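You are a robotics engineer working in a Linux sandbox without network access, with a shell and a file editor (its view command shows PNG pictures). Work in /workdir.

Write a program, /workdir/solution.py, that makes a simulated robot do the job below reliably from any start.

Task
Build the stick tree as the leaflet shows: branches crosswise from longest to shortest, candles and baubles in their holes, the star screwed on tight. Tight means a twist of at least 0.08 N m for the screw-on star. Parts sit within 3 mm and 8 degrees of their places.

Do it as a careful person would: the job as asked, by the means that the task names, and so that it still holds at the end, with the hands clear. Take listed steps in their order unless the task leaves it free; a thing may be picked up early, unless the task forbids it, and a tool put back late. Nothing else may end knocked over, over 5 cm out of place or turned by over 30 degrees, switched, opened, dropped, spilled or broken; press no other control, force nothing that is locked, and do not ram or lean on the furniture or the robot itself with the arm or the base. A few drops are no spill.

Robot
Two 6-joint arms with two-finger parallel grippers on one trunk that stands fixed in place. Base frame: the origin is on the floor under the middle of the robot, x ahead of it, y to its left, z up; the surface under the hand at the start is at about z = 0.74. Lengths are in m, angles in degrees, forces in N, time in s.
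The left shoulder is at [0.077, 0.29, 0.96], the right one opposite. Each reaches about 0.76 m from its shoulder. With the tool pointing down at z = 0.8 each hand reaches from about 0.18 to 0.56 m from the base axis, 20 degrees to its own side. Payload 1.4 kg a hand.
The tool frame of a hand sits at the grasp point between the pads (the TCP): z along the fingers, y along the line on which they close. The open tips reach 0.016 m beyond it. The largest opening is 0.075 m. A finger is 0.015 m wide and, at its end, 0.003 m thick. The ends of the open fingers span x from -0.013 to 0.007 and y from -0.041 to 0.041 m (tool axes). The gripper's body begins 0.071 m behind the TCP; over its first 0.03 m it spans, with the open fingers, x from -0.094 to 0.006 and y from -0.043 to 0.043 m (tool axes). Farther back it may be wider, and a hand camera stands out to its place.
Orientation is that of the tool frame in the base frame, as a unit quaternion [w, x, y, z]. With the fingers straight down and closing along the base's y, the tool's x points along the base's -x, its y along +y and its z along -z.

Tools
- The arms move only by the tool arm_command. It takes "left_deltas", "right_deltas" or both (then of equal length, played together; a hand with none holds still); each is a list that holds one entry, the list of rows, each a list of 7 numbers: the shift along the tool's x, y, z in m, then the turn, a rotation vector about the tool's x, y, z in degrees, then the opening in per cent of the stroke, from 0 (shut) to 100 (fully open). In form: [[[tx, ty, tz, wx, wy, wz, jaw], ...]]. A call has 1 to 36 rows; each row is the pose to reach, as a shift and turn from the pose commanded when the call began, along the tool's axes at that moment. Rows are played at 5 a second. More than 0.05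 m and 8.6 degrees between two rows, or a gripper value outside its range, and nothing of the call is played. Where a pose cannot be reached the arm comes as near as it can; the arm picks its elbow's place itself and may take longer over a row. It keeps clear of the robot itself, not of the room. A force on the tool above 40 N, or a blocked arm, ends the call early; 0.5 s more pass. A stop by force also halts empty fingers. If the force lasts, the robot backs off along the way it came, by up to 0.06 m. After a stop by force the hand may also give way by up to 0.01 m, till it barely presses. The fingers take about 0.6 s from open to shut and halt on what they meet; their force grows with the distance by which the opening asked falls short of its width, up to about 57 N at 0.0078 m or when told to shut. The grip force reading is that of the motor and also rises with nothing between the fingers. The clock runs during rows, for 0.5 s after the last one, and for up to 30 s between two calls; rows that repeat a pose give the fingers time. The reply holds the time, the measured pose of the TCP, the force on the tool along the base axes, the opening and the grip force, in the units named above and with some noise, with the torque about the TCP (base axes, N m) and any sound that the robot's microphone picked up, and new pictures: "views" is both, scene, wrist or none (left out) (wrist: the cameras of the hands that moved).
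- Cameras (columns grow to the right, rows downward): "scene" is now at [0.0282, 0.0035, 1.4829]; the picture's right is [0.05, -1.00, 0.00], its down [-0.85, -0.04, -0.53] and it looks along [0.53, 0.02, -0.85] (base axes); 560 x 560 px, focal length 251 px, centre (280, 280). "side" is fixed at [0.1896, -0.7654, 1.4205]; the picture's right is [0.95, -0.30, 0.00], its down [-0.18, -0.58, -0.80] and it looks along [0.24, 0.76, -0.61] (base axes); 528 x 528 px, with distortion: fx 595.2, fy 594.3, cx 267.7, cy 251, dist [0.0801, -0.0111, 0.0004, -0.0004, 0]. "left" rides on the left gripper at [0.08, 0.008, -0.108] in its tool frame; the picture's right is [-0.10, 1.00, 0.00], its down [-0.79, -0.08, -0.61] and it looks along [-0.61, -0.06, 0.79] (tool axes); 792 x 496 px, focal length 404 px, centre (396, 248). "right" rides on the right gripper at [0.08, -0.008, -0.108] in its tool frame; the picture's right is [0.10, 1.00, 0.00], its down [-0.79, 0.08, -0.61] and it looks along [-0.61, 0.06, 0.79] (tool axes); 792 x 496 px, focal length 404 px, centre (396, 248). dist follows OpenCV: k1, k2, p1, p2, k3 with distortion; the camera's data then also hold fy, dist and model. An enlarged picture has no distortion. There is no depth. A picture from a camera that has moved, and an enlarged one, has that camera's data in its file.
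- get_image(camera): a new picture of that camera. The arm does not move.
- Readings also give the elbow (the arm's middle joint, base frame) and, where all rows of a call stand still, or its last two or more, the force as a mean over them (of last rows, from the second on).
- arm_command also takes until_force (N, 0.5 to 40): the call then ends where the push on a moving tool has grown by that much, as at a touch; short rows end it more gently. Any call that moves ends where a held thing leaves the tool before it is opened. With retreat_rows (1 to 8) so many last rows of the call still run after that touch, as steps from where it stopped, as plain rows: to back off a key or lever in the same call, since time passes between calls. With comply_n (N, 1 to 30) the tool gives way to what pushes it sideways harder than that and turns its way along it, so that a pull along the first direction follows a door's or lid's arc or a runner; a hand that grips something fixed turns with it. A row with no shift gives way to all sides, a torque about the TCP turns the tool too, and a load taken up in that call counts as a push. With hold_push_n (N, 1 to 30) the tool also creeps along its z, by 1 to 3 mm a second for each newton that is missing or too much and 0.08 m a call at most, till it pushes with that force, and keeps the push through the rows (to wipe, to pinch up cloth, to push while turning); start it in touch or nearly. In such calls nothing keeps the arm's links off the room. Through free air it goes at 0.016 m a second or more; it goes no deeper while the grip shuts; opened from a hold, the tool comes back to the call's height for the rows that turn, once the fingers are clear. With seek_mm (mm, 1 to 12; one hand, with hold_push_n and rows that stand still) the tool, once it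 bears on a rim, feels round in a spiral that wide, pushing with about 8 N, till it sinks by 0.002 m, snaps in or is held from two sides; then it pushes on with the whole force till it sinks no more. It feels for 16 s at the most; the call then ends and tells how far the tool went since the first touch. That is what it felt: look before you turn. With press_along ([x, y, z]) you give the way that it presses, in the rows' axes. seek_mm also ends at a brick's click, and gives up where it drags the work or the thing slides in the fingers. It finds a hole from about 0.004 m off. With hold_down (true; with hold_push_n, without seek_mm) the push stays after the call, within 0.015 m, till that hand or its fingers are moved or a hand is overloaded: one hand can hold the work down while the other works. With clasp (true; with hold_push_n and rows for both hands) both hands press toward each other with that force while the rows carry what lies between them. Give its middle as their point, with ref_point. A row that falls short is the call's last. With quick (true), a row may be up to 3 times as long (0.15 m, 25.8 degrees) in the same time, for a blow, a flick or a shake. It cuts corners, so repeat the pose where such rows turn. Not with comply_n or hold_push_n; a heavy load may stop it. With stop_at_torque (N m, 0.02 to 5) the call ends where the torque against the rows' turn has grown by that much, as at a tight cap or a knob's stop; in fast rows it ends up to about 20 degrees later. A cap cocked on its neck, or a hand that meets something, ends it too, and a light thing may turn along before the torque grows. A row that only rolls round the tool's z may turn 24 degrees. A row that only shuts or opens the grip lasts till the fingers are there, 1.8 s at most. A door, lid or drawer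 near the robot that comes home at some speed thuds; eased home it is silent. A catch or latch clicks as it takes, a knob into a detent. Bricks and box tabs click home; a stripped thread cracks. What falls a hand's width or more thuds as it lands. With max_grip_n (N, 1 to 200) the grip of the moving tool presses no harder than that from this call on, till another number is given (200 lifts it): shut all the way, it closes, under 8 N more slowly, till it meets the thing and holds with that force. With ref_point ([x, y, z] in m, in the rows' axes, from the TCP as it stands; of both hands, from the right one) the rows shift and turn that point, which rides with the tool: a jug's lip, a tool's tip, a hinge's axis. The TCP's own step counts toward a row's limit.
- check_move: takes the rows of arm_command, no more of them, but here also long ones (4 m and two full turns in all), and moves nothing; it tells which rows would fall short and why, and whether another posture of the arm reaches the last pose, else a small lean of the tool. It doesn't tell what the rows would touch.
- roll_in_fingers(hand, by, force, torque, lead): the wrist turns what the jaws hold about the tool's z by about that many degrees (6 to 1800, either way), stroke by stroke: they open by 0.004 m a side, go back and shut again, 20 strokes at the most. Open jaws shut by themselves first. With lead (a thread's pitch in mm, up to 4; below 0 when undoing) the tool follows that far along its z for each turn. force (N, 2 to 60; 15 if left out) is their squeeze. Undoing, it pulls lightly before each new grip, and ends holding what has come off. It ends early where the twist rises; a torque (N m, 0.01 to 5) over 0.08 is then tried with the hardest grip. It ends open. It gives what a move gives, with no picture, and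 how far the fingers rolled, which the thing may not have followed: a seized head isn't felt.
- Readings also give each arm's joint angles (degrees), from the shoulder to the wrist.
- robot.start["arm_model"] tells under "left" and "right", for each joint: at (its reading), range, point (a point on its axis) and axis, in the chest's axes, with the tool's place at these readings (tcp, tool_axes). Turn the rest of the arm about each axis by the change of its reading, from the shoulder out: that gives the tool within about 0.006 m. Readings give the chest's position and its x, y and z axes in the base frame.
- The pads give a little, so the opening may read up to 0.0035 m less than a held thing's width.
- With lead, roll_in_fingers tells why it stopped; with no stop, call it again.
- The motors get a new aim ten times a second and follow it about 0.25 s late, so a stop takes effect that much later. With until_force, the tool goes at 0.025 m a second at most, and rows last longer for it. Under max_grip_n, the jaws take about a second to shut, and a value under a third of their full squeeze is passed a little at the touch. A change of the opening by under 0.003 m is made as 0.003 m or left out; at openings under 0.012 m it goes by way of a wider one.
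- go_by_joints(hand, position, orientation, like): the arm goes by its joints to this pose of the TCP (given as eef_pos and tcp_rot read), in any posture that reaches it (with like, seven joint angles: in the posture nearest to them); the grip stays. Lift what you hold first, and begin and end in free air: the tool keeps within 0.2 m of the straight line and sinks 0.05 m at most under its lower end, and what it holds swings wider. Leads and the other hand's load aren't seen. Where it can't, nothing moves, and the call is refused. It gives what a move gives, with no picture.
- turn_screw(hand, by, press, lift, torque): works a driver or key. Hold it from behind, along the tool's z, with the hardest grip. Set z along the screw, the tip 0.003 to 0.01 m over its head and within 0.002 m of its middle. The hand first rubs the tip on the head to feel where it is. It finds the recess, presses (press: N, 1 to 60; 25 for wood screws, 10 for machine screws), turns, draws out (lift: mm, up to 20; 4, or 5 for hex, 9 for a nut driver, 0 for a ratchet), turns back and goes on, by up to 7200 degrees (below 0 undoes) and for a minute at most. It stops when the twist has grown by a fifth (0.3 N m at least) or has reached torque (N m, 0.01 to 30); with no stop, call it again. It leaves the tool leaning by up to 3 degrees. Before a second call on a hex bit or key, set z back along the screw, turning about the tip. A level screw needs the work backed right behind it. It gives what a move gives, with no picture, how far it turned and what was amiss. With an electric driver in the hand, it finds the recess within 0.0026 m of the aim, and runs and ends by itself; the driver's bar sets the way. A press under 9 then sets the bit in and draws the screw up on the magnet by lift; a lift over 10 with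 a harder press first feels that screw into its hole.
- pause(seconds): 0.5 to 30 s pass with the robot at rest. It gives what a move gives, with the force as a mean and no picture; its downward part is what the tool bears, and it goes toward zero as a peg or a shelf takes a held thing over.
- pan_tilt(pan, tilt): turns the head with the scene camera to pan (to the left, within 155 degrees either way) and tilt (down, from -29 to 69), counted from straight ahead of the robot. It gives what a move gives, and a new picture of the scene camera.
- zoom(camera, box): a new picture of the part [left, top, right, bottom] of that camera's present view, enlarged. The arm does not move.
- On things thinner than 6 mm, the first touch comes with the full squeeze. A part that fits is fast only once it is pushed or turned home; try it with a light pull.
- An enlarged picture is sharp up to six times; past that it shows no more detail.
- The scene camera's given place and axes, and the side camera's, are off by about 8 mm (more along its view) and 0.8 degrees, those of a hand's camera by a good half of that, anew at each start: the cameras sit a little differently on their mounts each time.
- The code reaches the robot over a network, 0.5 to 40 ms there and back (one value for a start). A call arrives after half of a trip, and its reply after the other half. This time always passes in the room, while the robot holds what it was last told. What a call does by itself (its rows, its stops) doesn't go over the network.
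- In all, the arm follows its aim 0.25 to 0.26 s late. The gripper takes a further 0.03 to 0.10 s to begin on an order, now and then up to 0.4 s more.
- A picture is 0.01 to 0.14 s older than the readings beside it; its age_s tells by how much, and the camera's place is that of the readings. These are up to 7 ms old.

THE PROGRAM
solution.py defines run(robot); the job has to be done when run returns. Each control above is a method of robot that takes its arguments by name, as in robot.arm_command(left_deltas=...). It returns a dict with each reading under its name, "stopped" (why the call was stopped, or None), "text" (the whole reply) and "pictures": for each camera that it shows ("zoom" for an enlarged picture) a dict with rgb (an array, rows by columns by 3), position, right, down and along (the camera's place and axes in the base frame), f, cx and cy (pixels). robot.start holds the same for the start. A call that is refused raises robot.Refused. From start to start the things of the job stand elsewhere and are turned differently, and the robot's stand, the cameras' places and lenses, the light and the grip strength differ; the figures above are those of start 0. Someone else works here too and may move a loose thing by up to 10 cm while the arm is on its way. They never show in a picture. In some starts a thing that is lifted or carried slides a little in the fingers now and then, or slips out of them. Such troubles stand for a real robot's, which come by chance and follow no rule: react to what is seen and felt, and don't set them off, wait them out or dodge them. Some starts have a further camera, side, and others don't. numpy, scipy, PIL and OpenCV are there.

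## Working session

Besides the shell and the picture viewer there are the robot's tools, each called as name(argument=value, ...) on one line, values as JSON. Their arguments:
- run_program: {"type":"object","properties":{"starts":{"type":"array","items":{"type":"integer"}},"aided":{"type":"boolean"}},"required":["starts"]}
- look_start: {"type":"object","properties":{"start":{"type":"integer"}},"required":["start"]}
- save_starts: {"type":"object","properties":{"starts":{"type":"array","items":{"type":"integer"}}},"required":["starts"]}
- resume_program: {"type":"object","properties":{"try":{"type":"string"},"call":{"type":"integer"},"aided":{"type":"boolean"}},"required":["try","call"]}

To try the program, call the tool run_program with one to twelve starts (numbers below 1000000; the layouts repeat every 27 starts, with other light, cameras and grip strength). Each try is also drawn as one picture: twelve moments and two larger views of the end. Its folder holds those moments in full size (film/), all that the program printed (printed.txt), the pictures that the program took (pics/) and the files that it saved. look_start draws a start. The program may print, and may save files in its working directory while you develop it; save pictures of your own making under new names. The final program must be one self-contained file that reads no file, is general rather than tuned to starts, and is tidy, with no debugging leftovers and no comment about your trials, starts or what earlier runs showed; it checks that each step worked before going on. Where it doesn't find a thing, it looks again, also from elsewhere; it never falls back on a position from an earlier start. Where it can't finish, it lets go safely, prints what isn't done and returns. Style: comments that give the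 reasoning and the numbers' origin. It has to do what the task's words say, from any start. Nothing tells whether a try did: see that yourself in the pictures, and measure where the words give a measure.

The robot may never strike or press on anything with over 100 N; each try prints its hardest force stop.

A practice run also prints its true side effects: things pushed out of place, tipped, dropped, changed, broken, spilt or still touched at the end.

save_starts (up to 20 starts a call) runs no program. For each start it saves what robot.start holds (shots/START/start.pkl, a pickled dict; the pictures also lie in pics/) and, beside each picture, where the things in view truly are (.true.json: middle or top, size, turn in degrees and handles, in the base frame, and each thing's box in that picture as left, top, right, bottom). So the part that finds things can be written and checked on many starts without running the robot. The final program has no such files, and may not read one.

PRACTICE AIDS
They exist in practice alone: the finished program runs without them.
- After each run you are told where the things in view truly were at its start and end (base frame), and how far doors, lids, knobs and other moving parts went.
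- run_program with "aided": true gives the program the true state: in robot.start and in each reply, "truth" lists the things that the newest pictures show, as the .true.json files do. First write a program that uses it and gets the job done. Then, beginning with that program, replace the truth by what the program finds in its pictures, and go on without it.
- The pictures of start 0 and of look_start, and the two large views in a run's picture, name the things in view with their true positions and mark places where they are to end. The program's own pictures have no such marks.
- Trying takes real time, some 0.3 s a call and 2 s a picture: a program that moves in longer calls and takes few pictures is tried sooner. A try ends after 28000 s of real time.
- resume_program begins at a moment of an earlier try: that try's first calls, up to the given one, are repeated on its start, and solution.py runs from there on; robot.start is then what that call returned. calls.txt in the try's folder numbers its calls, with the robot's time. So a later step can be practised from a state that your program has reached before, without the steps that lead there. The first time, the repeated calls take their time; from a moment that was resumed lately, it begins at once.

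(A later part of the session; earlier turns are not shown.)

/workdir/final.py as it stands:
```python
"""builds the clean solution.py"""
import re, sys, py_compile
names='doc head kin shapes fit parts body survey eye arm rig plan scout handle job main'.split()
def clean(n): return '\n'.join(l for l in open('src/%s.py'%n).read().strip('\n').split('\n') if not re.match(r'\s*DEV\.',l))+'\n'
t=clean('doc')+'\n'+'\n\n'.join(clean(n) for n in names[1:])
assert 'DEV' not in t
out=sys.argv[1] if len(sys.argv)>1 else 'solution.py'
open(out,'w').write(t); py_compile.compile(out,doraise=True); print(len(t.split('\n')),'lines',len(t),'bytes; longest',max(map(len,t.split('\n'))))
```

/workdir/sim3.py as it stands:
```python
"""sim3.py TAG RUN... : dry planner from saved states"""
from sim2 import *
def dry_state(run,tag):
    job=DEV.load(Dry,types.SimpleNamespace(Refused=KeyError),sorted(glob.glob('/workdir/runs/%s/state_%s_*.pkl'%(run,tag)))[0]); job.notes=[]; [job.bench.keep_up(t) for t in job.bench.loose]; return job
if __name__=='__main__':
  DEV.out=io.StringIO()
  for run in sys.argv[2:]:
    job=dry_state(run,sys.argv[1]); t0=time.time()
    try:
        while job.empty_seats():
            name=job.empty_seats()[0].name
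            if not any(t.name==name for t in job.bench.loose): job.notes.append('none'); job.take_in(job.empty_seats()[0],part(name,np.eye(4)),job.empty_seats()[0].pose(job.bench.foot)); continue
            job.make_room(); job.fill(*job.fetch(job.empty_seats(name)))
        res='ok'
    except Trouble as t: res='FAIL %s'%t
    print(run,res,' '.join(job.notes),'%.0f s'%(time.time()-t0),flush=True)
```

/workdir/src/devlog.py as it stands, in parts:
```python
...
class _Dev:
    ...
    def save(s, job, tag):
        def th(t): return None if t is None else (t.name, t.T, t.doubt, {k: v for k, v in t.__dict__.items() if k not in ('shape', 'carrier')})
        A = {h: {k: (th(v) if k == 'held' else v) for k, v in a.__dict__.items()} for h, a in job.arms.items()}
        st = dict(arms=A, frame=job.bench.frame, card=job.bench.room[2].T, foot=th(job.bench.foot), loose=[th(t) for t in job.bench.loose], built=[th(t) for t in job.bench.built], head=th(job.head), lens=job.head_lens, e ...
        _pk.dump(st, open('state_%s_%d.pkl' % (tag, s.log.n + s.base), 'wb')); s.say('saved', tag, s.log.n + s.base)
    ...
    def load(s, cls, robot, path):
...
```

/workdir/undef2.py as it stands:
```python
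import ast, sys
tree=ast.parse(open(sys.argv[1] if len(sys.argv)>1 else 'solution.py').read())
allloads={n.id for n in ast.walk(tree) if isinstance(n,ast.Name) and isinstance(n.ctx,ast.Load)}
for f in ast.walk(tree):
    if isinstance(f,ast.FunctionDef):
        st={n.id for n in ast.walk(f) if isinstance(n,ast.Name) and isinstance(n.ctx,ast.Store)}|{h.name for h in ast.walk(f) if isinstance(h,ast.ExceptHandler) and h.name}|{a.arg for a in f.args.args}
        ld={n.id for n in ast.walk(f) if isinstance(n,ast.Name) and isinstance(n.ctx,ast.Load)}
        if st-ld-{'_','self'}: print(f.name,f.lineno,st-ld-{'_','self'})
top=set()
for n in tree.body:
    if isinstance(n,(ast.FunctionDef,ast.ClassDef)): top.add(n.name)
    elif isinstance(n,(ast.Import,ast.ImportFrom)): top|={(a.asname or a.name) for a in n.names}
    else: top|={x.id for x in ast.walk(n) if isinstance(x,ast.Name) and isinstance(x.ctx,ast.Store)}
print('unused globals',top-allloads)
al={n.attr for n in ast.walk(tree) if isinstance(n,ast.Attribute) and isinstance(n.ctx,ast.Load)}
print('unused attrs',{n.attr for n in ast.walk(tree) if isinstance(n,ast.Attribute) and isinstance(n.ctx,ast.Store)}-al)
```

View /workdir/tmp/a.png

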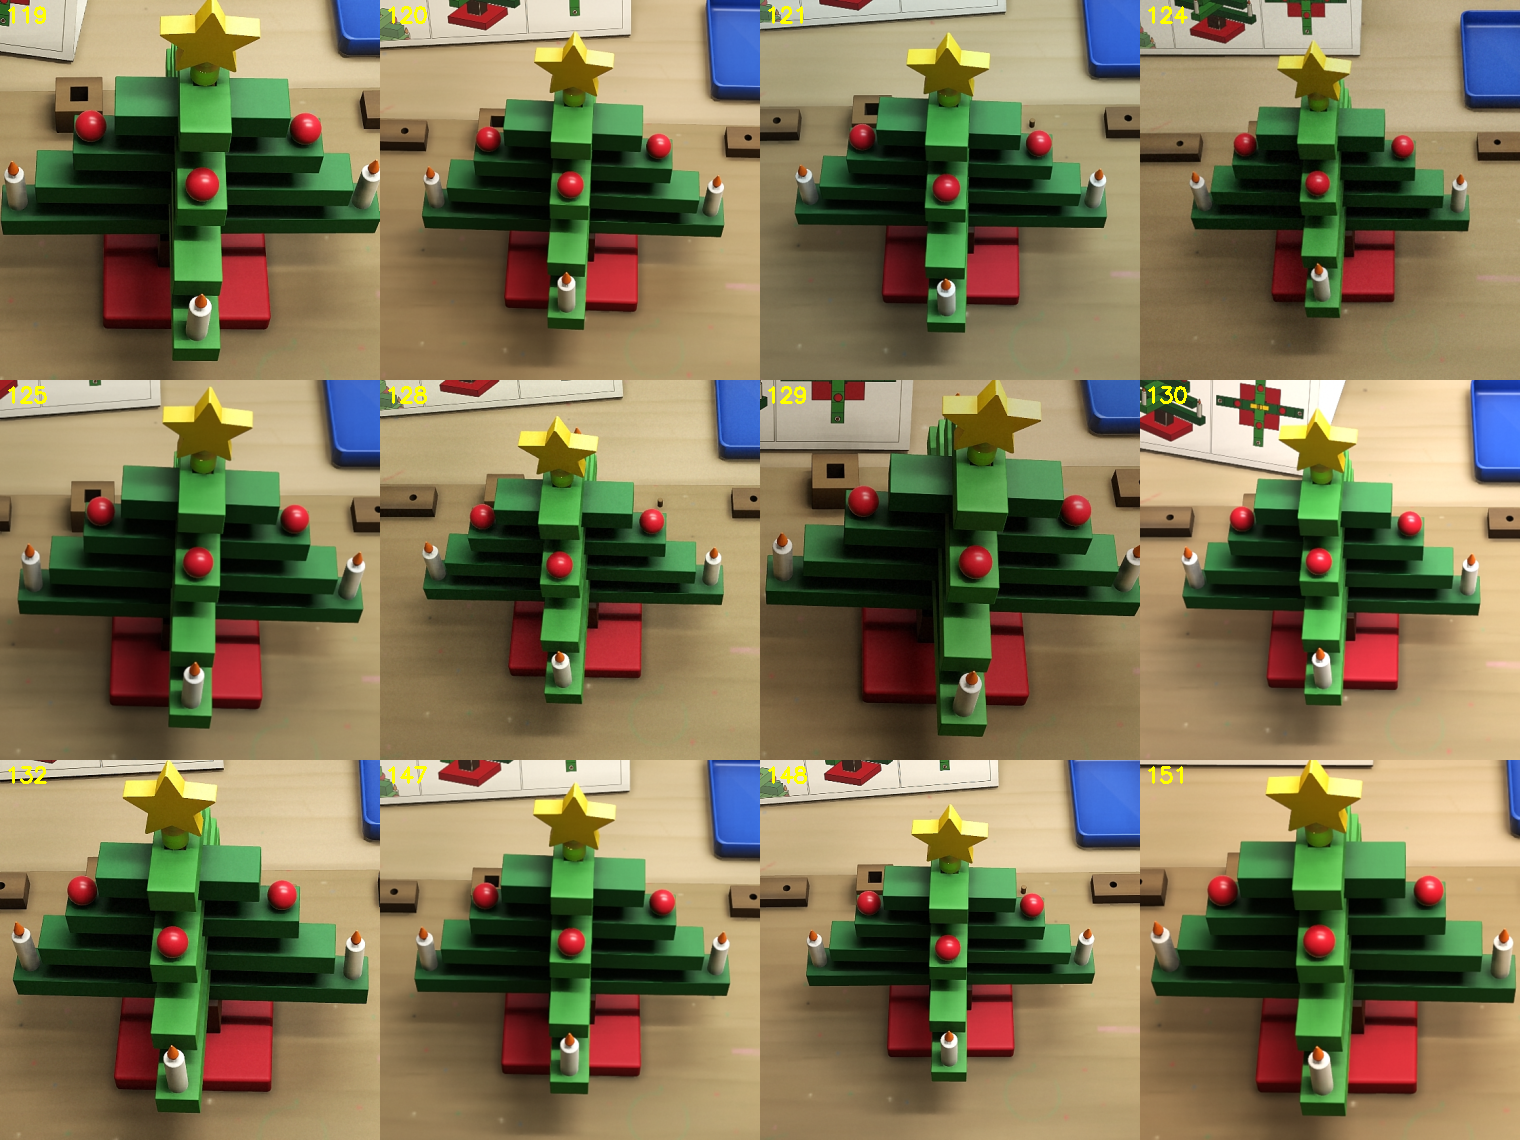

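```bash
cd /workdir && export OMP_NUM_THREADS=1; (timeout 560 python sim3.py awake 040_start119 040_start120 040_start121 040_start124 040_start128 040_start129 032_start99 032_start79 032_start104 031_start55 > tmp/o1.txt 2>&1 & timeout 560 python sim3.py awake 040_start130 040_start132 040_start147 040_start148 040_start151 031_start73 031_start45 030_start48 030_start43 030_start34 > tmp/o2.txt 2>&1; wait); cat tmp/o1.txt tmp/o2.txt; python final.py; python undef2.py; wc solution.py; grep -c DEV solution.py
```

```text
040_start119 ok mv:b2 mv:b8 mv:star 26 s
040_start120 ok mv:baubleR mv:baubleR mv:b7 9:5 13:6 mv:bauble mv:star 39 s
040_start121 ok mv:b8 mv:b2 mv:star mv:b1 5:6 28 s
040_start124 ok mv:star 9:5 13:6 15:7 20 s
040_start128 ok mv:star mv:b1 mv:b2 31 s
040_start129 ok mv:b5 mv:star mv:baubleR 8:5 34 s
032_start99 ok 9:7 12:5 13:7 mv:star 20 s
032_start79 ok mv:baubleR mv:b4 9:7 12:6 13:7 mv:star 29 s
032_start104 ok mv:b3 mv:baubleR mv:b7 mv:b8 mv:bauble mv:star 73 s
031_start55 ok mv:star 9:5 13:6 22 s
040_start130 ok mv:baubleR mv:star 9:5 13:6 25 s
040_start132 ok mv:b3 9:5 13:6 mv:star 27 s
040_start147 ok mv:baubleR mv:baubleR mv:b7 9:5 13:6 mv:bauble mv:star 38 s
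040_start148 ok mv:b8 mv:b2 mv:star mv:b1 5:6 30 s
040_start151 ok mv:star 9:5 13:6 15:7 21 s
031_start73 ok mv:baubleR mv:baubleR 9:9 13:7 mv:bauble mv:star 40 s
031_start45 ok 9:7 12:5 13:7 mv:star 20 s
030_start48 ok mv:b5 mv:star mv:baubleR 32 s
030_start43 ok mv:star 9:5 13:6 23 s
030_start34 ok  29 s
2998 lines 162868 bytes; longest 148
unused globals {'run'}
unused attrs {'margin'}
  2997  20958 162868 solution.py
0
```

```bash
cd /workdir && cp solution.py v_041.py && rm -rf src_bak17 && cp -r src src_bak17 && python -c "import solution"
```

```text
(no output)
```

run_program(starts=[133,134,135,136,137,138,139,140,141,142,153,154])

```text
start 133: the program ran to its end; ended at 1669 s after 963 calls; force stops 0; side effects: none; picture: runs/041_start133/film.png
truly, at the start (base frame, m): square trunk rod middle [0.624, 0.025, 0.855], turned -90.0 degrees; tree branch middle [0.499, 0.212, 0.759], turned -90.0 degrees; tree branch middle [0.559, -0.312, 0.759], turned -90.0 degrees; tree branch middle [0.439, -0.312, 0.759], turned -90.0 degrees; tree branch middle [0.569, 0.328, 0.759], turned -92.0 degrees; tree branch middle [0.369, 0.096, 0.759], turned -133.0 degrees; tree branch middle [0.347, -0.178, 0.759], turned -94.0 degrees; tree branch middle [0.379, -0.312, 0.759], turned -90.0 degrees; tree branch middle [0.395, 0.241, 0.759], turned 142.0 degrees; wooden candle middle [0.622, 0.115, 0.783], turned -90.0 degrees; wooden candle middle [0.622, -0.215, 0.783], turned -90.0 degrees; wooden candle middle [0.622, 0.17, 0.783], turned -90.0 degrees; wooden candle middle [0.622, -0.27, 0.783], turned -90.0 degrees; wooden bauble middle [0.416, -0.015, 0.764], turned 171.0 degrees; wooden bauble middle [0.487, -0.334, 0.764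], turned 12.0 degrees; wooden bauble middle [0.51, 0.058, 0.764], turned -82.0 degrees
truly, at the end (base frame, m): square trunk rod middle [0.499, -0.048, 0.875], turned -94.0 degrees; tree branch middle [0.499, -0.048, 0.819], turned -90.0 degrees; tree branch middle [0.499, -0.048, 0.839], turned -1.0 degrees; tree branch middle [0.499, -0.048, 0.859], turned -91.0 degrees; tree branch middle [0.499, -0.048, 0.879], turned 178.0 degrees; tree branch middle [0.499, -0.048, 0.899], turned -92.0 degrees; tree branch middle [0.499, -0.048, 0.919], turned 178.0 degrees; tree branch middle [0.499, -0.048, 0.939], turned 88.0 degrees; tree branch middle [0.499, -0.048, 0.959], turned 178.0 degrees; wooden candle middle [0.498, -0.163, 0.848], turned -79.0 degrees; wooden candle middle [0.601, -0.05, 0.868], turned -16.0 degrees; wooden candle middle [0.5, 0.066, 0.848], turned -159.0 degrees; wooden candle middle [0.397, -0.047, 0.868], turned -92.0 degrees; wooden bauble middle [0.497, -0.112, 0.911], turned -105.0 degrees; wooden bauble middle [0.551, -0.05, 0.931], turned 73.0 degrees; wooden bauble middle [0.501, 0.016, 0.911], turned -148.0 degrees
Trouble: the branch 6 slipped out of the fingers.
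The tree is built, and the star is tight.

start 134: the program ran to its end; ended at 1870 s after 1027 calls; force stops 0; side effects: none; picture: runs/041_start134/film.png
truly, at the start (base frame, m): square trunk rod middle [0.574, 0.025, 0.855], turned -90.0 degrees; tree branch middle [0.449, 0.212, 0.759], turned -90.0 degrees; tree branch middle [0.509, -0.312, 0.759], turned -90.0 degrees; tree branch middle [0.389, -0.312, 0.759], turned -90.0 degrees; tree branch middle [0.509, 0.212, 0.759], turned -90.0 degrees; tree branch middle [0.284, 0.18, 0.759], turned 88.0 degrees; tree branch middle [0.449, -0.312, 0.759], turned -90.0 degrees; tree branch middle [0.317, -0.375, 0.759], turned 127.0 degrees; tree branch middle [0.329, 0.021, 0.759], turned 15.0 degrees; wooden candle middle [0.572, 0.115, 0.783], turned -90.0 degrees; wooden candle middle [0.572, -0.215, 0.783], turned -90.0 degrees; wooden candle middle [0.572, 0.17, 0.783], turned -90.0 degrees; wooden candle middle [0.572, -0.27, 0.783], turned -90.0 degrees; wooden bauble middle [0.314, 0.302, 0.764], turned 116.0 degrees; wooden bauble middle [0.474, -0.165, 0.764], turned -169.0 degrees; wooden bauble middle [0.589, 0.263, 0.766], turned -104.0 degrees
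truly, at the end (base frame, m): square trunk rod middle [0.45, -0.049, 0.875], turned -94.0 degrees; tree branch middle [0.45, -0.049, 0.819], turned -91.0 degrees; tree branch middle [0.45, -0.049, 0.839], turned -1.0 degrees; tree branch middle [0.45, -0.048, 0.859], turned -91.0 degrees; tree branch middle [0.45, -0.048, 0.879], turned -2.0 degrees; tree branch middle [0.45, -0.048, 0.899], turned 88.0 degrees; tree branch middle [0.45, -0.048, 0.919], turned 178.0 degrees; tree branch middle [0.45, -0.048, 0.939], turned -92.0 degrees; tree branch middle [0.45, -0.048, 0.959], turned -2.0 degrees; wooden candle middle [0.448, -0.163, 0.848], turned -9.0 degrees; wooden candle middle [0.348, -0.047, 0.868], turned -102.0 degrees; wooden candle middle [0.451, 0.065, 0.848], turned -164.0 degrees; wooden candle middle [0.551, -0.05, 0.868], turned 1.0 degrees; wooden bauble middle [0.501, -0.05, 0.931], turned 134.0 degrees; wooden bauble middle [0.448, -0.112, 0.911], turned -94.0 degrees; wooden bauble middle [0.452, 0.015, 0.911], turned 147.0 degrees
Trouble: the bauble is not where it was.
Trouble: the bauble sits badly in the fingers.
Trouble: the bauble is not where it was.
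The tree is built, and the star is tight.

start 135: the program ran to its end; ended at 1733 s after 962 calls; force stops 0; side effects: none; picture: runs/041_start135/film.png
truly, at the start (base frame, m): square trunk rod middle [0.574, 0.075, 0.855], turned -90.0 degrees; tree branch middle [0.449, 0.262, 0.759], turned -90.0 degrees; tree branch middle [0.509, -0.262, 0.759], turned -90.0 degrees; tree branch middle [0.394, -0.296, 0.759], turned 101.0 degrees; tree branch middle [0.505, 0.351, 0.759], turned -88.0 degrees; tree branch middle [0.308, 0.357, 0.759], turned -131.0 degrees; tree branch middle [0.41, -0.091, 0.759], turned 5.0 degrees; tree branch middle [0.3, -0.312, 0.759], turned -50.0 degrees; tree branch middle [0.282, -0.012, 0.759], turned -54.0 degrees; wooden candle middle [0.572, 0.165, 0.783], turned -90.0 degrees; wooden candle middle [0.572, -0.165, 0.783], turned -90.0 degrees; wooden candle middle [0.572, 0.22, 0.783], turned -90.0 degrees; wooden candle middle [0.572, -0.22, 0.783], turned -90.0 degrees; wooden bauble middle [0.593, -0.043, 0.764], turned -40.0 degrees; wooden bauble middle [0.603, -0.222, 0.755], turned 79.0 degrees; wooden bauble middle [0.4, 0.227, 0.764], turned 155.0 degrees
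truly, at the end (base frame, m): square trunk rod middle [0.45, 0.001, 0.875], turned -95.0 degrees; tree branch middle [0.45, 0.001, 0.819], turned -92.0 degrees; tree branch middle [0.45, 0.001, 0.839], turned 178.0 degrees; tree branch middle [0.45, 0.001, 0.859], turned 87.0 degrees; tree branch middle [0.45, 0.001, 0.879], turned -3.0 degrees; tree branch middle [0.45, 0.001, 0.899], turned 88.0 degrees; tree branch middle [0.45, 0.001, 0.919], turned -2.0 degrees; tree branch middle [0.45, 0.001, 0.939], turned -92.0 degrees; tree branch middle [0.45, 0.001, 0.959], turned -2.0 degrees; wooden candle middle [0.349, 0.005, 0.868], turned -83.0 degrees; wooden candle middle [0.454, 0.115, 0.848], turned -112.0 degrees; wooden candle middle [0.551, -0.004, 0.868], turned -157.0 degrees; wooden candle middle [0.447, -0.113, 0.848], turned -22.0 degrees; wooden bauble middle [0.448, -0.063, 0.911], turned -14.0 degrees; wooden bauble middle [0.453, 0.065, 0.911], turned 146.0 degrees; wooden bauble middle [0.399, 0.003, 0.931], turned 156.0 degrees
The tree is built, and the star is tight.

start 136: the program ran to its end; ended at 1822 s after 1001 calls; force stops 0; side effects: none; picture: runs/041_start136/film.png
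truly, at the start (base frame, m): square trunk rod middle [0.574, 0.075, 0.855], turned -90.0 degrees; tree branch middle [0.443, 0.39, 0.759], turned -3.0 degrees; tree branch middle [0.509, -0.262, 0.759], turned -90.0 degrees; tree branch middle [0.417, -0.302, 0.759], turned -110.0 degrees; tree branch middle [0.509, 0.262, 0.759], turned -90.0 degrees; tree branch middle [0.318, 0.266, 0.759], turned 100.0 degrees; tree branch middle [0.286, -0.019, 0.759], turned -122.0 degrees; tree branch middle [0.309, -0.202, 0.759], turned -104.0 degrees; tree branch middle [0.402, 0.208, 0.759], turned 94.0 degrees; wooden candle middle [0.572, 0.165, 0.783], turned -90.0 degrees; wooden candle middle [0.572, -0.165, 0.783], turned -90.0 degrees; wooden candle middle [0.572, 0.22, 0.783], turned -90.0 degrees; wooden candle middle [0.572, -0.22, 0.783], turned -90.0 degrees; wooden bauble middle [0.448, 0.231, 0.764], turned -134.0 degrees; wooden bauble middle [0.572, -0.275, 0.766], turned -90.0 degrees; wooden bauble middle [0.349, 0.152, 0.764], turned 174.0 degrees
truly, at the end (base frame, m): square trunk rod middle [0.45, 0.001, 0.875], turned -94.0 degrees; tree branch middle [0.45, 0.001, 0.819], turned -91.0 degrees; tree branch middle [0.45, 0.001, 0.839], turned 179.0 degrees; tree branch middle [0.45, 0.001, 0.859], turned -92.0 degrees; tree branch middle [0.45, 0.001, 0.879], turned -2.0 degrees; tree branch middle [0.45, 0.001, 0.899], turned 89.0 degrees; tree branch middle [0.45, 0.001, 0.919], turned 179.0 degrees; tree branch middle [0.45, 0.001, 0.939], turned -91.0 degrees; tree branch middle [0.45, 0.001, 0.959], turned 179.0 degrees; wooden candle middle [0.449, -0.113, 0.848], turned -75.0 degrees; wooden candle middle [0.551, -0.001, 0.868],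 turned -17.0 degrees; wooden candle middle [0.451, 0.115, 0.848], turned -167.0 degrees; wooden candle middle [0.348, 0.003, 0.868], turned -105.0 degrees; wooden bauble middle [0.502, 0.0, 0.931], turned -166.0 degrees; wooden bauble middle [0.451, 0.065, 0.911], turned -71.0 degrees; wooden bauble middle [0.399, 0.002, 0.931], turned 129.0 degrees
Trouble: the bauble lies otherwise than it seemed.
Trouble: a straight way is out of the right arm's reach.
Trouble: the bauble lies otherwise than it seemed.
Trouble: the bauble lies otherwise than it seemed.
The tree is built, and the star is tight.

start 137: the program ran to its end; ended at 1789 s after 1035 calls; force stops 0; side effects: none; picture: runs/041_start137/film.png
truly, at the start (base frame, m): square trunk rod middle [0.574, 0.125, 0.855], turned -90.0 degrees; tree branch middle [0.362, 0.426, 0.759], turned -95.0 degrees; tree branch middle [0.534, -0.24, 0.759], turned -90.0 degrees; tree branch middle [0.389, -0.212, 0.759], turned -90.0 degrees; tree branch middle [0.515, 0.238, 0.759], turned 79.0 degrees; tree branch middle [0.281, 0.393, 0.759], turned -105.0 degrees; tree branch middle [0.449, -0.212, 0.759], turned -90.0 degrees; tree branch middle [0.306, 0.067, 0.759], turned 61.0 degrees; tree branch middle [0.515, 0.445, 0.759], turned -177.0 degrees; wooden candle middle [0.572, 0.215, 0.783], turned -90.0 degrees; wooden candle middle [0.572, -0.115, 0.783], turned -90.0 degrees; wooden candle middle [0.572, 0.27, 0.783], turned -90.0 degrees; wooden candle middle [0.572, -0.17, 0.783], turned -90.0 degrees; wooden bauble middle [0.542, 0.404, 0.757], turned 66.0 degrees; wooden bauble middle [0.61, -0.18, 0.755], turned -12.0 degrees; wooden bauble middle [0.38, 0.218, 0.764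], turned -91.0 degrees
truly, at the end (base frame, m): square trunk rod middle [0.449, 0.051, 0.875], turned -95.0 degrees; tree branch middle [0.449, 0.051, 0.819], turned 89.0 degrees; tree branch middle [0.449, 0.051, 0.839], turned 178.0 degrees; tree branch middle [0.449, 0.051, 0.859], turned -93.0 degrees; tree branch middle [0.449, 0.051, 0.879], turned 177.0 degrees; tree branch middle [0.449, 0.051, 0.899], turned 88.0 degrees; tree branch middle [0.449, 0.051, 0.919], turned 178.0 degrees; tree branch middle [0.449, 0.051, 0.939], turned 88.0 degrees; tree branch middle [0.449, 0.051, 0.959], turned 178.0 degrees; wooden candle middle [0.347, 0.055, 0.868], turned -77.0 degrees; wooden candle middle [0.451, 0.165, 0.848], turned -173.0 degrees; wooden candle middle [0.55, 0.047, 0.868], turned 170.0 degrees; wooden candle middle [0.446, -0.063, 0.848], turned -16.0 degrees; wooden bauble middle [0.398, 0.053, 0.931], turned -107.0 degrees; wooden bauble middle [0.451, 0.115, 0.911], turned 43.0 degrees; wooden bauble middle [0.5, 0.049, 0.931], turned -90.0 degrees
Trouble: the branch 1 slipped out of the fingers.
The tree is built, and the star is tight.

start 138: the program ran to its end; ended at 1637 s after 906 calls; force stops 0; side effects: none; picture: runs/041_start138/film.png
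truly, at the start (base frame, m): square trunk rod middle [0.574, 0.125, 0.855], turned -90.0 degrees; tree branch middle [0.449, 0.312, 0.759], turned -90.0 degrees; tree branch middle [0.476, -0.27, 0.759], turned 80.0 degrees; tree branch middle [0.389, -0.212, 0.759], turned -90.0 degrees; tree branch middle [0.519, 0.404, 0.759], turned -97.0 degrees; tree branch middle [0.301, 0.335, 0.759], turned 115.0 degrees; tree branch middle [0.304, -0.165, 0.759], turned -37.0 degrees; tree branch middle [0.331, 0.007, 0.759], turned -89.0 degrees; tree branch middle [0.259, 0.031, 0.75], turned 83.0 degrees; wooden candle middle [0.572, 0.215, 0.783], turned -90.0 degrees; wooden candle middle [0.572, -0.115, 0.783], turned -90.0 degrees; wooden candle middle [0.572, 0.27, 0.783], turned -90.0 degrees; wooden candle middle [0.572, -0.17, 0.783], turned -90.0 degrees; wooden bauble middle [0.531, 0.149, 0.764], turned -29.0 degrees; wooden bauble middle [0.613, -0.279, 0.755], turned 123.0 degrees; wooden bauble middle [0.515, 0.276, 0.764], turned -42.0 degrees
truly, at the end (base frame, m): square trunk rod middle [0.45, 0.05, 0.875], turned -95.0 degrees; tree branch middle [0.45, 0.05, 0.819], turned 88.0 degrees; tree branch middle [0.45, 0.05, 0.839], turned -2.0 degrees; tree branch middle [0.45, 0.05, 0.859], turned -92.0 degrees; tree branch middle [0.45, 0.05, 0.879], turned 177.0 degrees; tree branch middle [0.45, 0.05, 0.899], turned 88.0 degrees; tree branch middle [0.45, 0.05, 0.919], turned -3.0 degrees; tree branch middle [0.45, 0.05, 0.939], turned -93.0 degrees; tree branch middle [0.45, 0.05, 0.959], turned -3.0 degrees; wooden candle middle [0.453, 0.164, 0.848], turned -163.0 degrees; wooden candle middle [0.447, -0.064, 0.848], turned -16.0 degrees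; wooden candle middle [0.552, 0.046, 0.868], turned -177.0 degrees; wooden candle middle [0.349, 0.054, 0.868], turned -107.0 degrees; wooden bauble middle [0.453, 0.114, 0.911], turned -47.0 degrees; wooden bauble middle [0.399, 0.052, 0.931], turned 114.0 degrees; wooden bauble middle [0.502, 0.048, 0.931], turned -112.0 degrees
The tree is built, and the star is tight.

start 139: the program ran to its end; ended at 1952 s after 1113 calls; force stops 0; side effects: none; picture: runs/041_start139/film.png
truly, at the start (base frame, m): square trunk rod middle [0.574, 0.125, 0.855], turned -90.0 degrees; tree branch middle [0.449, 0.312, 0.759], turned -90.0 degrees; tree branch middle [0.525, -0.16, 0.759], turned 83.0 degrees; tree branch middle [0.433, -0.21, 0.759], turned -107.0 degrees; tree branch middle [0.366, 0.369, 0.759], turned 77.0 degrees; tree branch middle [0.29, 0.124, 0.759], turned -54.0 degrees; tree branch middle [0.313, -0.149, 0.759], turned -88.0 degrees; tree branch middle [0.264, -0.014, 0.755], turned -85.0 degrees; tree branch middle [0.485, 0.138, 0.759], turned -178.0 degrees; wooden candle middle [0.572, 0.215, 0.783], turned -90.0 degrees; wooden candle middle [0.572, -0.115, 0.783], turned -90.0 degrees; wooden candle middle [0.572, 0.27, 0.783], turned -90.0 degrees; wooden candle middle [0.572, -0.17, 0.783], turned -90.0 degrees; wooden bauble middle [0.501, 0.2, 0.764], turned -147.0 degrees; wooden bauble middle [0.604, -0.163, 0.755], turned 72.0 degrees; wooden bauble middle [0.547, 0.167, 0.764], turned -171.0 degrees
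truly, at the end (base frame, m): square trunk rod middle [0.448, 0.051, 0.875], turned -95.0 degrees; tree branch middle [0.448, 0.051, 0.819], turned 88.0 degrees; tree branch middle [0.448, 0.051, 0.839], turned -1.0 degrees; tree branch middle [0.448, 0.051, 0.859], turned -91.0 degrees; tree branch middle [0.448, 0.051, 0.879], turned -2.0 degrees; tree branch middle [0.448, 0.051, 0.899], turned -92.0 degrees; tree branch middle [0.448, 0.051, 0.919], turned 178.0 degrees; tree branch middle [0.448, 0.051, 0.939], turned -92.0 degrees; tree branch middle [0.448, 0.051, 0.959], turned 178.0 degrees; wooden candle middle [0.55, 0.049, 0.868], turned -170.0 degrees; wooden candle middle [0.445, -0.063, 0.848], turned -18.0 degrees; wooden candle middle [0.452, 0.165, 0.848], turned 169.0 degrees; wooden candle middle [0.347, 0.053, 0.868], turned -110.0 degrees; wooden bauble middle [0.5, 0.049, 0.931], turned -176.0 degrees; wooden bauble middle [0.447, -0.013, 0.911], turned 164.0 degrees; wooden bauble middle [0.397, 0.053, 0.931], turned -135.0 degrees
Trouble: the branch 4 slipped out of the fingers.
Trouble: the star does not sit in its place.
The tree is built, and the star is tight.

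start 140: the program ran to its end; ended at 1636 s after 909 calls; force stops 0; side effects: none; picture: runs/041_start140/film.png
truly, at the start (base frame, m): square trunk rod middle [0.524, 0.125, 0.855], turned -90.0 degrees; tree branch middle [0.399, 0.312, 0.759], turned -90.0 degrees; tree branch middle [0.459, -0.212, 0.759], turned -90.0 degrees; tree branch middle [0.339, -0.212, 0.759], turned -90.0 degrees; tree branch middle [0.459, 0.279, 0.759], turned 91.0 degrees; tree branch middle [0.334, 0.344, 0.759], turned -83.0 degrees; tree branch middle [0.399, -0.212, 0.759], turned -90.0 degrees; tree branch middle [0.257, -0.153, 0.759], turned -72.0 degrees; tree branch middle [0.267, 0.111, 0.759], turned -177.0 degrees; wooden candle middle [0.522, 0.215, 0.783], turned -90.0 degrees; wooden candle middle [0.522, -0.115, 0.783], turned -90.0 degrees; wooden candle middle [0.522, 0.27, 0.783], turned -90.0 degrees; wooden candle middle [0.522, -0.17, 0.783], turned -90.0 degrees; wooden bauble middle [0.499, 0.073, 0.764], turned 15.0 degrees; wooden bauble middle [0.482, -0.061, 0.764], turned -119.0 degrees; wooden bauble middle [0.357, 0.144, 0.764], turned -157.0 degrees
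truly, at the end (base frame, m): square trunk rod middle [0.399, 0.051, 0.875], turned -94.0 degrees; tree branch middle [0.399, 0.051, 0.819], turned 88.0 degrees; tree branch middle [0.399, 0.051, 0.839], turned 179.0 degrees; tree branch middle [0.399, 0.051, 0.859], turned -91.0 degrees; tree branch middle [0.399, 0.051, 0.879], turned 178.0 degrees; tree branch middle [0.399, 0.051, 0.899], turned 88.0 degrees; tree branch middle [0.399, 0.051, 0.919], turned 178.0 degrees; tree branch middle [0.399, 0.051, 0.939], turned -92.0 degrees; tree branch middle [0.399, 0.051, 0.959], turned 178.0 degrees; wooden candle middle [0.5, 0.049, 0.868], turned -159.0 degrees; wooden candle middle [0.402, 0.165, 0.848], turned 175.0 degrees; wooden candle middle [0.297, 0.053, 0.868], turned -91.0 degrees; wooden candle middle [0.395, -0.063, 0.848], turned -19.0 degrees; wooden bauble middle [0.397, -0.013, 0.911], turned 43.0 degrees; wooden bauble middle [0.347, 0.053, 0.931], turned 168.0 degrees; wooden bauble middle [0.401, 0.115, 0.911], turned -171.0 degrees
The tree is built, and the star is tight.

start 141: the program ran to its end; ended at 1679 s after 894 calls; force stops 0; side effects: none; picture: runs/041_start141/film.png
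truly, at the start (base frame, m): square trunk rod middle [0.524, -0.025, 0.855], turned -90.0 degrees; tree branch middle [0.399, 0.162, 0.759], turned -90.0 degrees; tree branch middle [0.444, -0.344, 0.759], turned -71.0 degrees; tree branch middle [0.339, -0.362, 0.759], turned -90.0 degrees; tree branch middle [0.459, 0.162, 0.759], turned -90.0 degrees; tree branch middle [0.238, 0.077, 0.759], turned 71.0 degrees; tree branch middle [0.266, -0.176, 0.759], turned -151.0 degrees; tree branch middle [0.24, -0.293, 0.759], turned -92.0 degrees; tree branch middle [0.339, 0.108, 0.759], turned 127.0 degrees; wooden candle middle [0.522, 0.065, 0.783], turned -90.0 degrees; wooden candle middle [0.522, -0.265, 0.783], turned -90.0 degrees; wooden candle middle [0.522, 0.12, 0.783], turned -90.0 degrees; wooden candle middle [0.522, -0.32, 0.783], turned -90.0 degrees; wooden bauble middle [0.519, 0.023, 0.764], turned -93.0 degrees; wooden bauble middle [0.23, -0.401, 0.764], turned -76.0 degrees; wooden bauble middle [0.316, 0.185, 0.764], turned -148.0 degrees
truly, at the end (base frame, m): square trunk rod middle [0.401, -0.1, 0.875], turned -94.0 degrees; tree branch middle [0.401, -0.1, 0.819], turned -91.0 degrees; tree branch middle [0.401, -0.1, 0.839], turned -2.0 degrees; tree branch middle [0.401, -0.1, 0.859], turned 88.0 degrees; tree branch middle [0.401, -0.1, 0.879], turned 177.0 degrees; tree branch middle [0.401, -0.101, 0.899], turned 87.0 degrees; tree branch middle [0.401, -0.101, 0.919], turned 177.0 degrees; tree branch middle [0.401, -0.101, 0.939], turned -93.0 degrees; tree branch middle [0.401, -0.101, 0.959], turned 177.0 degrees; wooden candle middle [0.398, -0.214, 0.848], turned 0.0 degrees; wooden candle middle [0.299, -0.097, 0.868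], turned -85.0 degrees; wooden candle middle [0.403, 0.014, 0.848], turned -166.0 degrees; wooden candle middle [0.502, -0.103, 0.868], turned 2.0 degrees; wooden bauble middle [0.404, -0.036, 0.911], turned -130.0 degrees; wooden bauble middle [0.398, -0.165, 0.911], turned 113.0 degrees; wooden bauble middle [0.452, -0.103, 0.931], turned -154.0 degrees
Trouble: no free way for the right arm.
The tree is built, and the star is tight.

start 142: the program ran to its end; ended at 1593 s after 879 calls; force stops 0; side effects: none; picture: runs/041_start142/film.png
truly, at the start (base frame, m): square trunk rod middle [0.524, 0.025, 0.855], turned -90.0 degrees; tree branch middle [0.399, 0.212, 0.759], turned -90.0 degrees; tree branch middle [0.459, -0.312, 0.759], turned -90.0 degrees; tree branch middle [0.277, -0.38, 0.759], turned -102.0 degrees; tree branch middle [0.459, 0.212, 0.759], turned -90.0 degrees; tree branch middle [0.241, 0.206, 0.759], turned 88.0 degrees; tree branch middle [0.399, -0.312, 0.759], turned -90.0 degrees; tree branch middle [0.273, -0.209, 0.759], turned 68.0 degrees; tree branch middle [0.339, 0.212, 0.759], turned -90.0 degrees; wooden candle middle [0.522, 0.115, 0.783], turned -90.0 degrees; wooden candle middle [0.522, -0.215, 0.783], turned -90.0 degrees; wooden candle middle [0.522, 0.17, 0.783], turned -90.0 degrees; wooden candle middle [0.522, -0.27, 0.783], turned -90.0 degrees; wooden bauble middle [0.361, 0.04, 0.764], turned 155.0 degrees; wooden bauble middle [0.502, -0.153, 0.764], turned 42.0 degrees; wooden bauble middle [0.357, 0.344, 0.764], turned -112.0 degrees
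truly, at the end (base frame, m): square trunk rod middle [0.402, -0.05, 0.875], turned -95.0 degrees; tree branch middle [0.402, -0.05, 0.819], turned -92.0 degrees; tree branch middle [0.402, -0.05, 0.839], turned -2.0 degrees; tree branch middle [0.402, -0.05, 0.859], turned 87.0 degrees; tree branch middle [0.402, -0.05, 0.879], turned -3.0 degrees; tree branch middle [0.402, -0.05, 0.899], turned 88.0 degrees; tree branch middle [0.402, -0.05, 0.919], turned 177.0 degrees; tree branch middle [0.402, -0.051, 0.939], turned 87.0 degrees; tree branch middle [0.402, -0.051, 0.959], turned 177.0 degrees; wooden candle middle [0.397, -0.164, 0.848], turned -2.0 degrees; wooden candle middle [0.3, -0.046, 0.868], turned -102.0 degrees; wooden candle middle [0.406, 0.064, 0.848], turned -167.0 degrees; wooden candle middle [0.503, -0.054, 0.868], turned -7.0 degrees; wooden bauble middle [0.399, -0.114, 0.911], turned -158.0 degrees; wooden bauble middle [0.35, -0.048, 0.931], turned -5.0 degrees; wooden bauble middle [0.405, 0.014, 0.911], turned 125.0 degrees
The tree is built, and the star is tight.

start 153: the program ran to its end; ended at 1220 s after 666 calls; force stops 0; side effects: none; picture: runs/041_start153/film.png
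truly, at the start (base frame, m): square trunk rod middle [0.624, 0.025, 0.855], turned -90.0 degrees; tree branch middle [0.499, 0.212, 0.759], turned -90.0 degrees; tree branch middle [0.559, -0.312, 0.759], turned -90.0 degrees; tree branch middle [0.439, -0.312, 0.759], turned -90.0 degrees; tree branch middle [0.559, 0.212, 0.759], turned -90.0 degrees; tree branch middle [0.36, 0.05, 0.759], turned 131.0 degrees; tree branch middle [0.331, -0.172, 0.759], turned 123.0 degrees; tree branch middle [0.346, -0.295, 0.759], turned 7.0 degrees; tree branch middle [0.388, 0.176, 0.759], turned -57.0 degrees; wooden candle middle [0.622, 0.115, 0.783], turned -90.0 degrees; wooden candle middle [0.622, -0.215, 0.783], turned -90.0 degrees; wooden candle middle [0.622, 0.17, 0.783], turned -90.0 degrees; wooden candle middle [0.622, -0.27, 0.783], turned -90.0 degrees; wooden bauble middle [0.45, 0.085, 0.764], turned -122.0 degrees; wooden bauble middle [0.611, -0.18, 0.764], turned 83.0 degrees; wooden bauble middle [0.418, 0.322, 0.764], turned 50.0 degrees
truly, at the end (base frame, m): square trunk rod middle [0.497, -0.049, 0.875], turned -92.0 degrees; tree branch middle [0.498, -0.049, 0.819], turned -95.0 degrees; tree branch middle [0.498, -0.049, 0.839], turned -4.0 degrees; tree branch middle [0.497, -0.049, 0.859], turned 86.0 degrees; tree branch middle [0.497, -0.049, 0.879], turned -3.0 degrees; tree branch middle [0.497, -0.049, 0.899], turned 88.0 degrees; tree branch middle [0.497, -0.049, 0.919], turned 178.0 degrees; tree branch middle [0.497, -0.048, 0.939], turned -92.0 degrees; tree branch middle [0.497, -0.048, 0.959], turned -3.0 degrees; wooden candle middle [0.488, -0.163, 0.848], turned -79.0 degrees; wooden candle middle [0.599, -0.057,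 0.868], turned -16.0 degrees; wooden candle middle [0.507, 0.064, 0.848], turned -170.0 degrees; wooden candle middle [0.396, -0.042, 0.868], turned -95.0 degrees; wooden bauble middle [0.499, 0.014, 0.911], turned 163.0 degrees; wooden bauble middle [0.645, -0.16, 0.76], turned -1.0 degrees; wooden bauble middle [0.495, -0.113, 0.911], turned 46.0 degrees
Trouble: the bauble is not where it was.
Trouble: the fingers missed the bauble.
Trouble: the fingers missed the bauble.
Trouble: the bauble lies otherwise than it seemed.
Trouble: there is no way to take the bauble.
Trouble: there is no way to take the bauble.
Trouble: there is no way to take the bauble.
Trouble: there is no way to take the bauble.
Trouble: there is no way to take the bauble.
Trouble: there is no way to take the bauble.
Trouble: there is no way to take the bauble.
Trouble: there is no way to take the bauble.
Trouble: there is no way to take the bauble.
Stopped, because there is no way to take the bauble. Not done: bauble in its place, star in its place, star screwed tight, last check.

start 154: the program ran to its end; ended at 1747 s after 997 calls; force stops 0; side effects: none; picture: runs/041_start154/film.png
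truly, at the start (base frame, m): square trunk rod middle [0.624, 0.075, 0.855], turned -90.0 degrees; tree branch middle [0.499, 0.262, 0.759], turned -90.0 degrees; tree branch middle [0.559, -0.262, 0.759], turned -90.0 degrees; tree branch middle [0.32, -0.199, 0.756], turned 93.0 degrees; tree branch middle [0.559, 0.262, 0.759], turned -90.0 degrees; tree branch middle [0.314, 0.208, 0.756], turned -101.0 degrees; tree branch middle [0.457, -0.286, 0.759], turned -97.0 degrees; tree branch middle [0.379, -0.262, 0.759], turned -90.0 degrees; tree branch middle [0.401, 0.33, 0.759], turned 31.0 degrees; wooden candle middle [0.622, 0.165, 0.783], turned -90.0 degrees; wooden candle middle [0.622, -0.165, 0.783], turned -90.0 degrees; wooden candle middle [0.622, 0.22, 0.783], turned -90.0 degrees; wooden candle middle [0.622, -0.22, 0.783], turned -90.0 degrees; wooden bauble middle [0.617, 0.03, 0.764], turned 42.0 degrees; wooden bauble middle [0.52, -0.105, 0.764], turned 101.0 degrees; wooden bauble middle [0.395, 0.255, 0.764], turned -69.0 degrees
truly, at the end (base frame, m): square trunk rod middle [0.501, -0.001, 0.875], turned -93.0 degrees; tree branch middle [0.501, -0.001, 0.819], turned -90.0 degrees; tree branch middle [0.501, -0.001, 0.839], turned 180.0 degrees; tree branch middle [0.501, -0.001, 0.859], turned 89.0 degrees; tree branch middle [0.501, -0.001, 0.879], turned -1.0 degrees; tree branch middle [0.501, -0.001, 0.899], turned -91.0 degrees; tree branch middle [0.501, -0.001, 0.919], turned 178.0 degrees; tree branch middle [0.501, -0.001, 0.939], turned -92.0 degrees; tree branch middle [0.501, -0.001, 0.959], turned -1.0 degrees; wooden candle middle [0.603, -0.002, 0.868], turned -161.0 degrees; wooden candle middle [0.501, -0.115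, 0.848], turned -17.0 degrees; wooden candle middle [0.501, 0.113, 0.848], turned -169.0 degrees; wooden candle middle [0.4, -0.001, 0.868], turned -98.0 degrees; wooden bauble middle [0.499, -0.065, 0.911], turned 84.0 degrees; wooden bauble middle [0.503, 0.063, 0.911], turned 70.0 degrees; wooden bauble middle [0.553, -0.003, 0.931], turned -74.0 degrees
The tree is built, and the star is tight.
```

```bash
cd /workdir && cmp solution.py v_041.py && echo same; export OMP_NUM_THREADS=1; python endm.py 041; cp tmp/a.png tmp/e041a.png; cp tmp/b.png tmp/e041b.png; ls runs/041_start153/pics | grep png | awk -F_ '{print $1+0, $2}' | sort -n | tail -100 | sed 's/.png//; s/zoom/z/; s/right/R/; s/left/L/; s/ //' | tr '\n' ' '
```

```text
same
486R 489z 490z 491z 493R 498L 502R 504R 506R 516R 517L 519R 520L 525R 526L 530R 531L 533R 534L 539R 540L 544R 546R 555z 556z 557z 560L 563R 566L 568L 576L 577R 581L 582R 584L 585R 587L 588R 592L 593R 596R 598R 607z 608z 609z 611R 614L 617R 620R 623z 624z 625z 629R 631R 638R 639L 643R 644L 647R 648L 650R 651L 655R 656L 662z 663z 664z 665z 666z 667z 668z 669z 670z 672R 675R 677z 678z 679z 681R 684R 687z 688z 689z 691R 694R 696z 697z 698z 700R 703R 705z 706z 707z 709R 713R 715z 716z 717z 719R 722R 
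```

View /workdir/tmp/e041a.png

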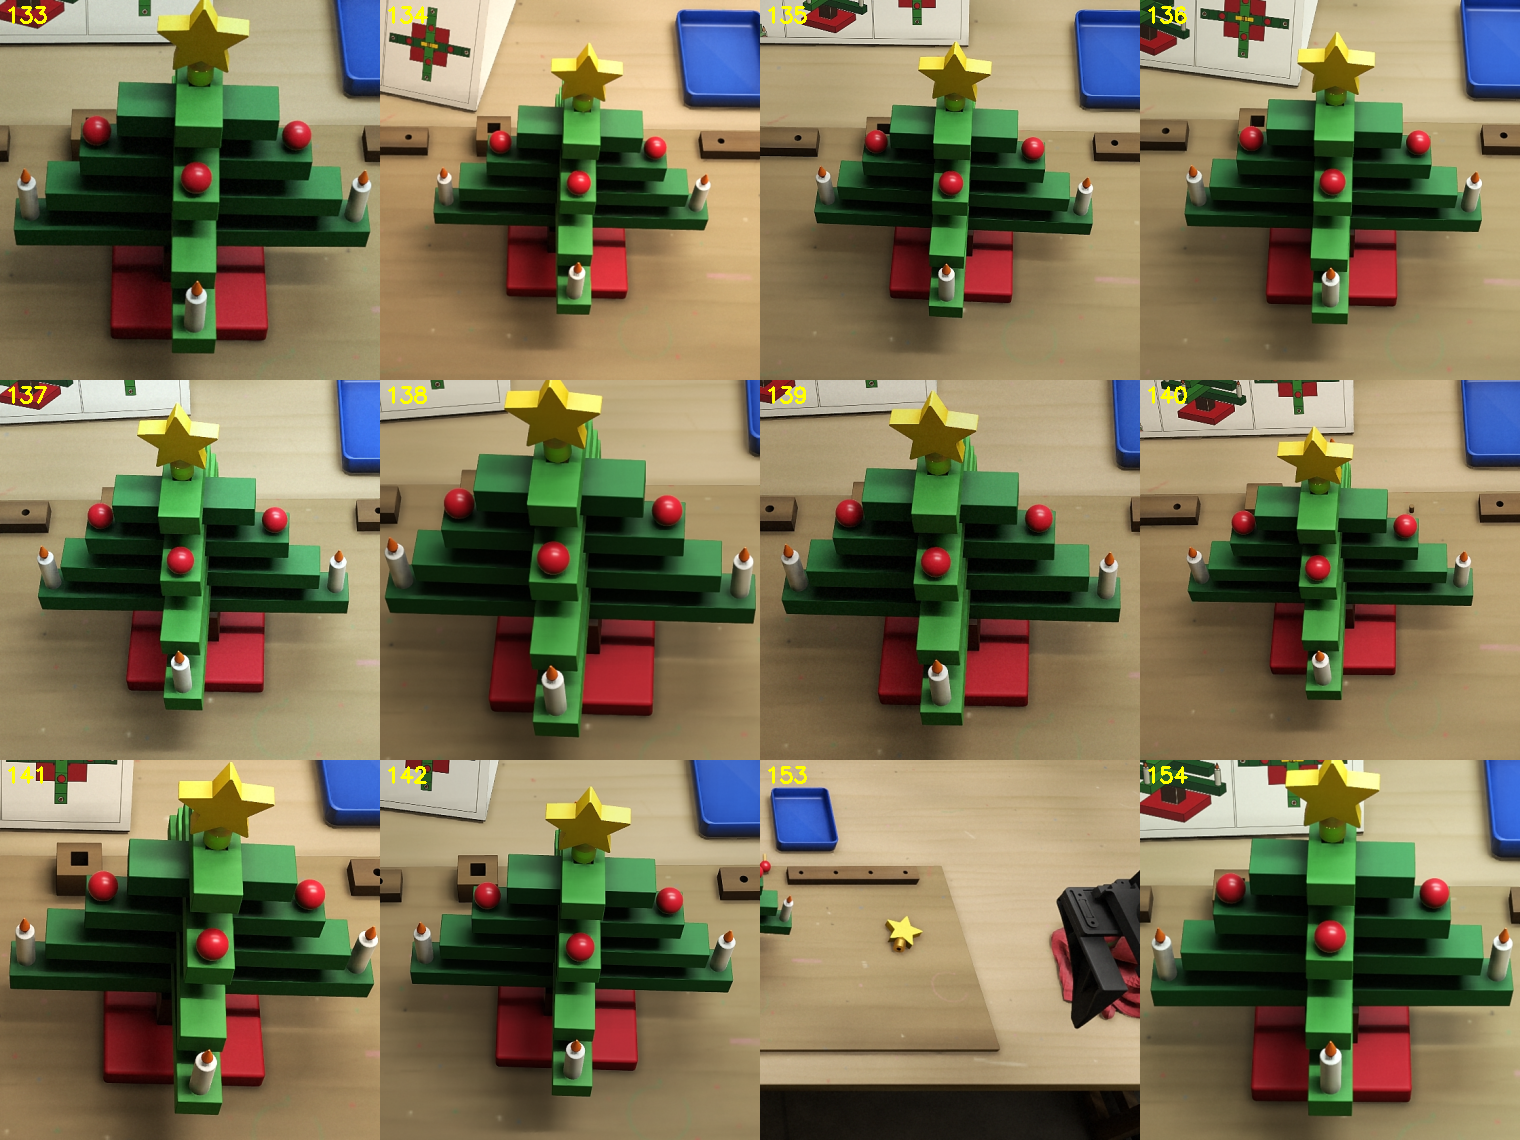

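```bash
cd /workdir && P=runs/041_start153/pics; python - <<'E'
import json,numpy as np,cv2
from PIL import Image
P='runs/041_start153/pics/'
ims=[]
for n in '486_right 493_right 502_right 504_right 506_right 544_right 546_right 563_right 596_right 598_right 611_right 617_right 620_right 629_right 631_right 672_right 675_right 684_right'.split():
    d=json.load(open(P+n+'.json')); im=np.array(Image.open(P+n+'.png').convert('RGB'))
    im=cv2.resize(im,None,fx=0.5,fy=0.5,interpolation=cv2.INTER_AREA); cv2.putText(im,n,(4,240),0,0.5,(255,255,0),2); ims.append(im)
while len(ims)%4: ims.append(0*ims[0])
Image.fromarray(np.vstack([np.hstack(ims[i:i+4]) for i in range(0,len(ims),4)])).save('tmp/a.png')
E
```

```text
(no output)
```

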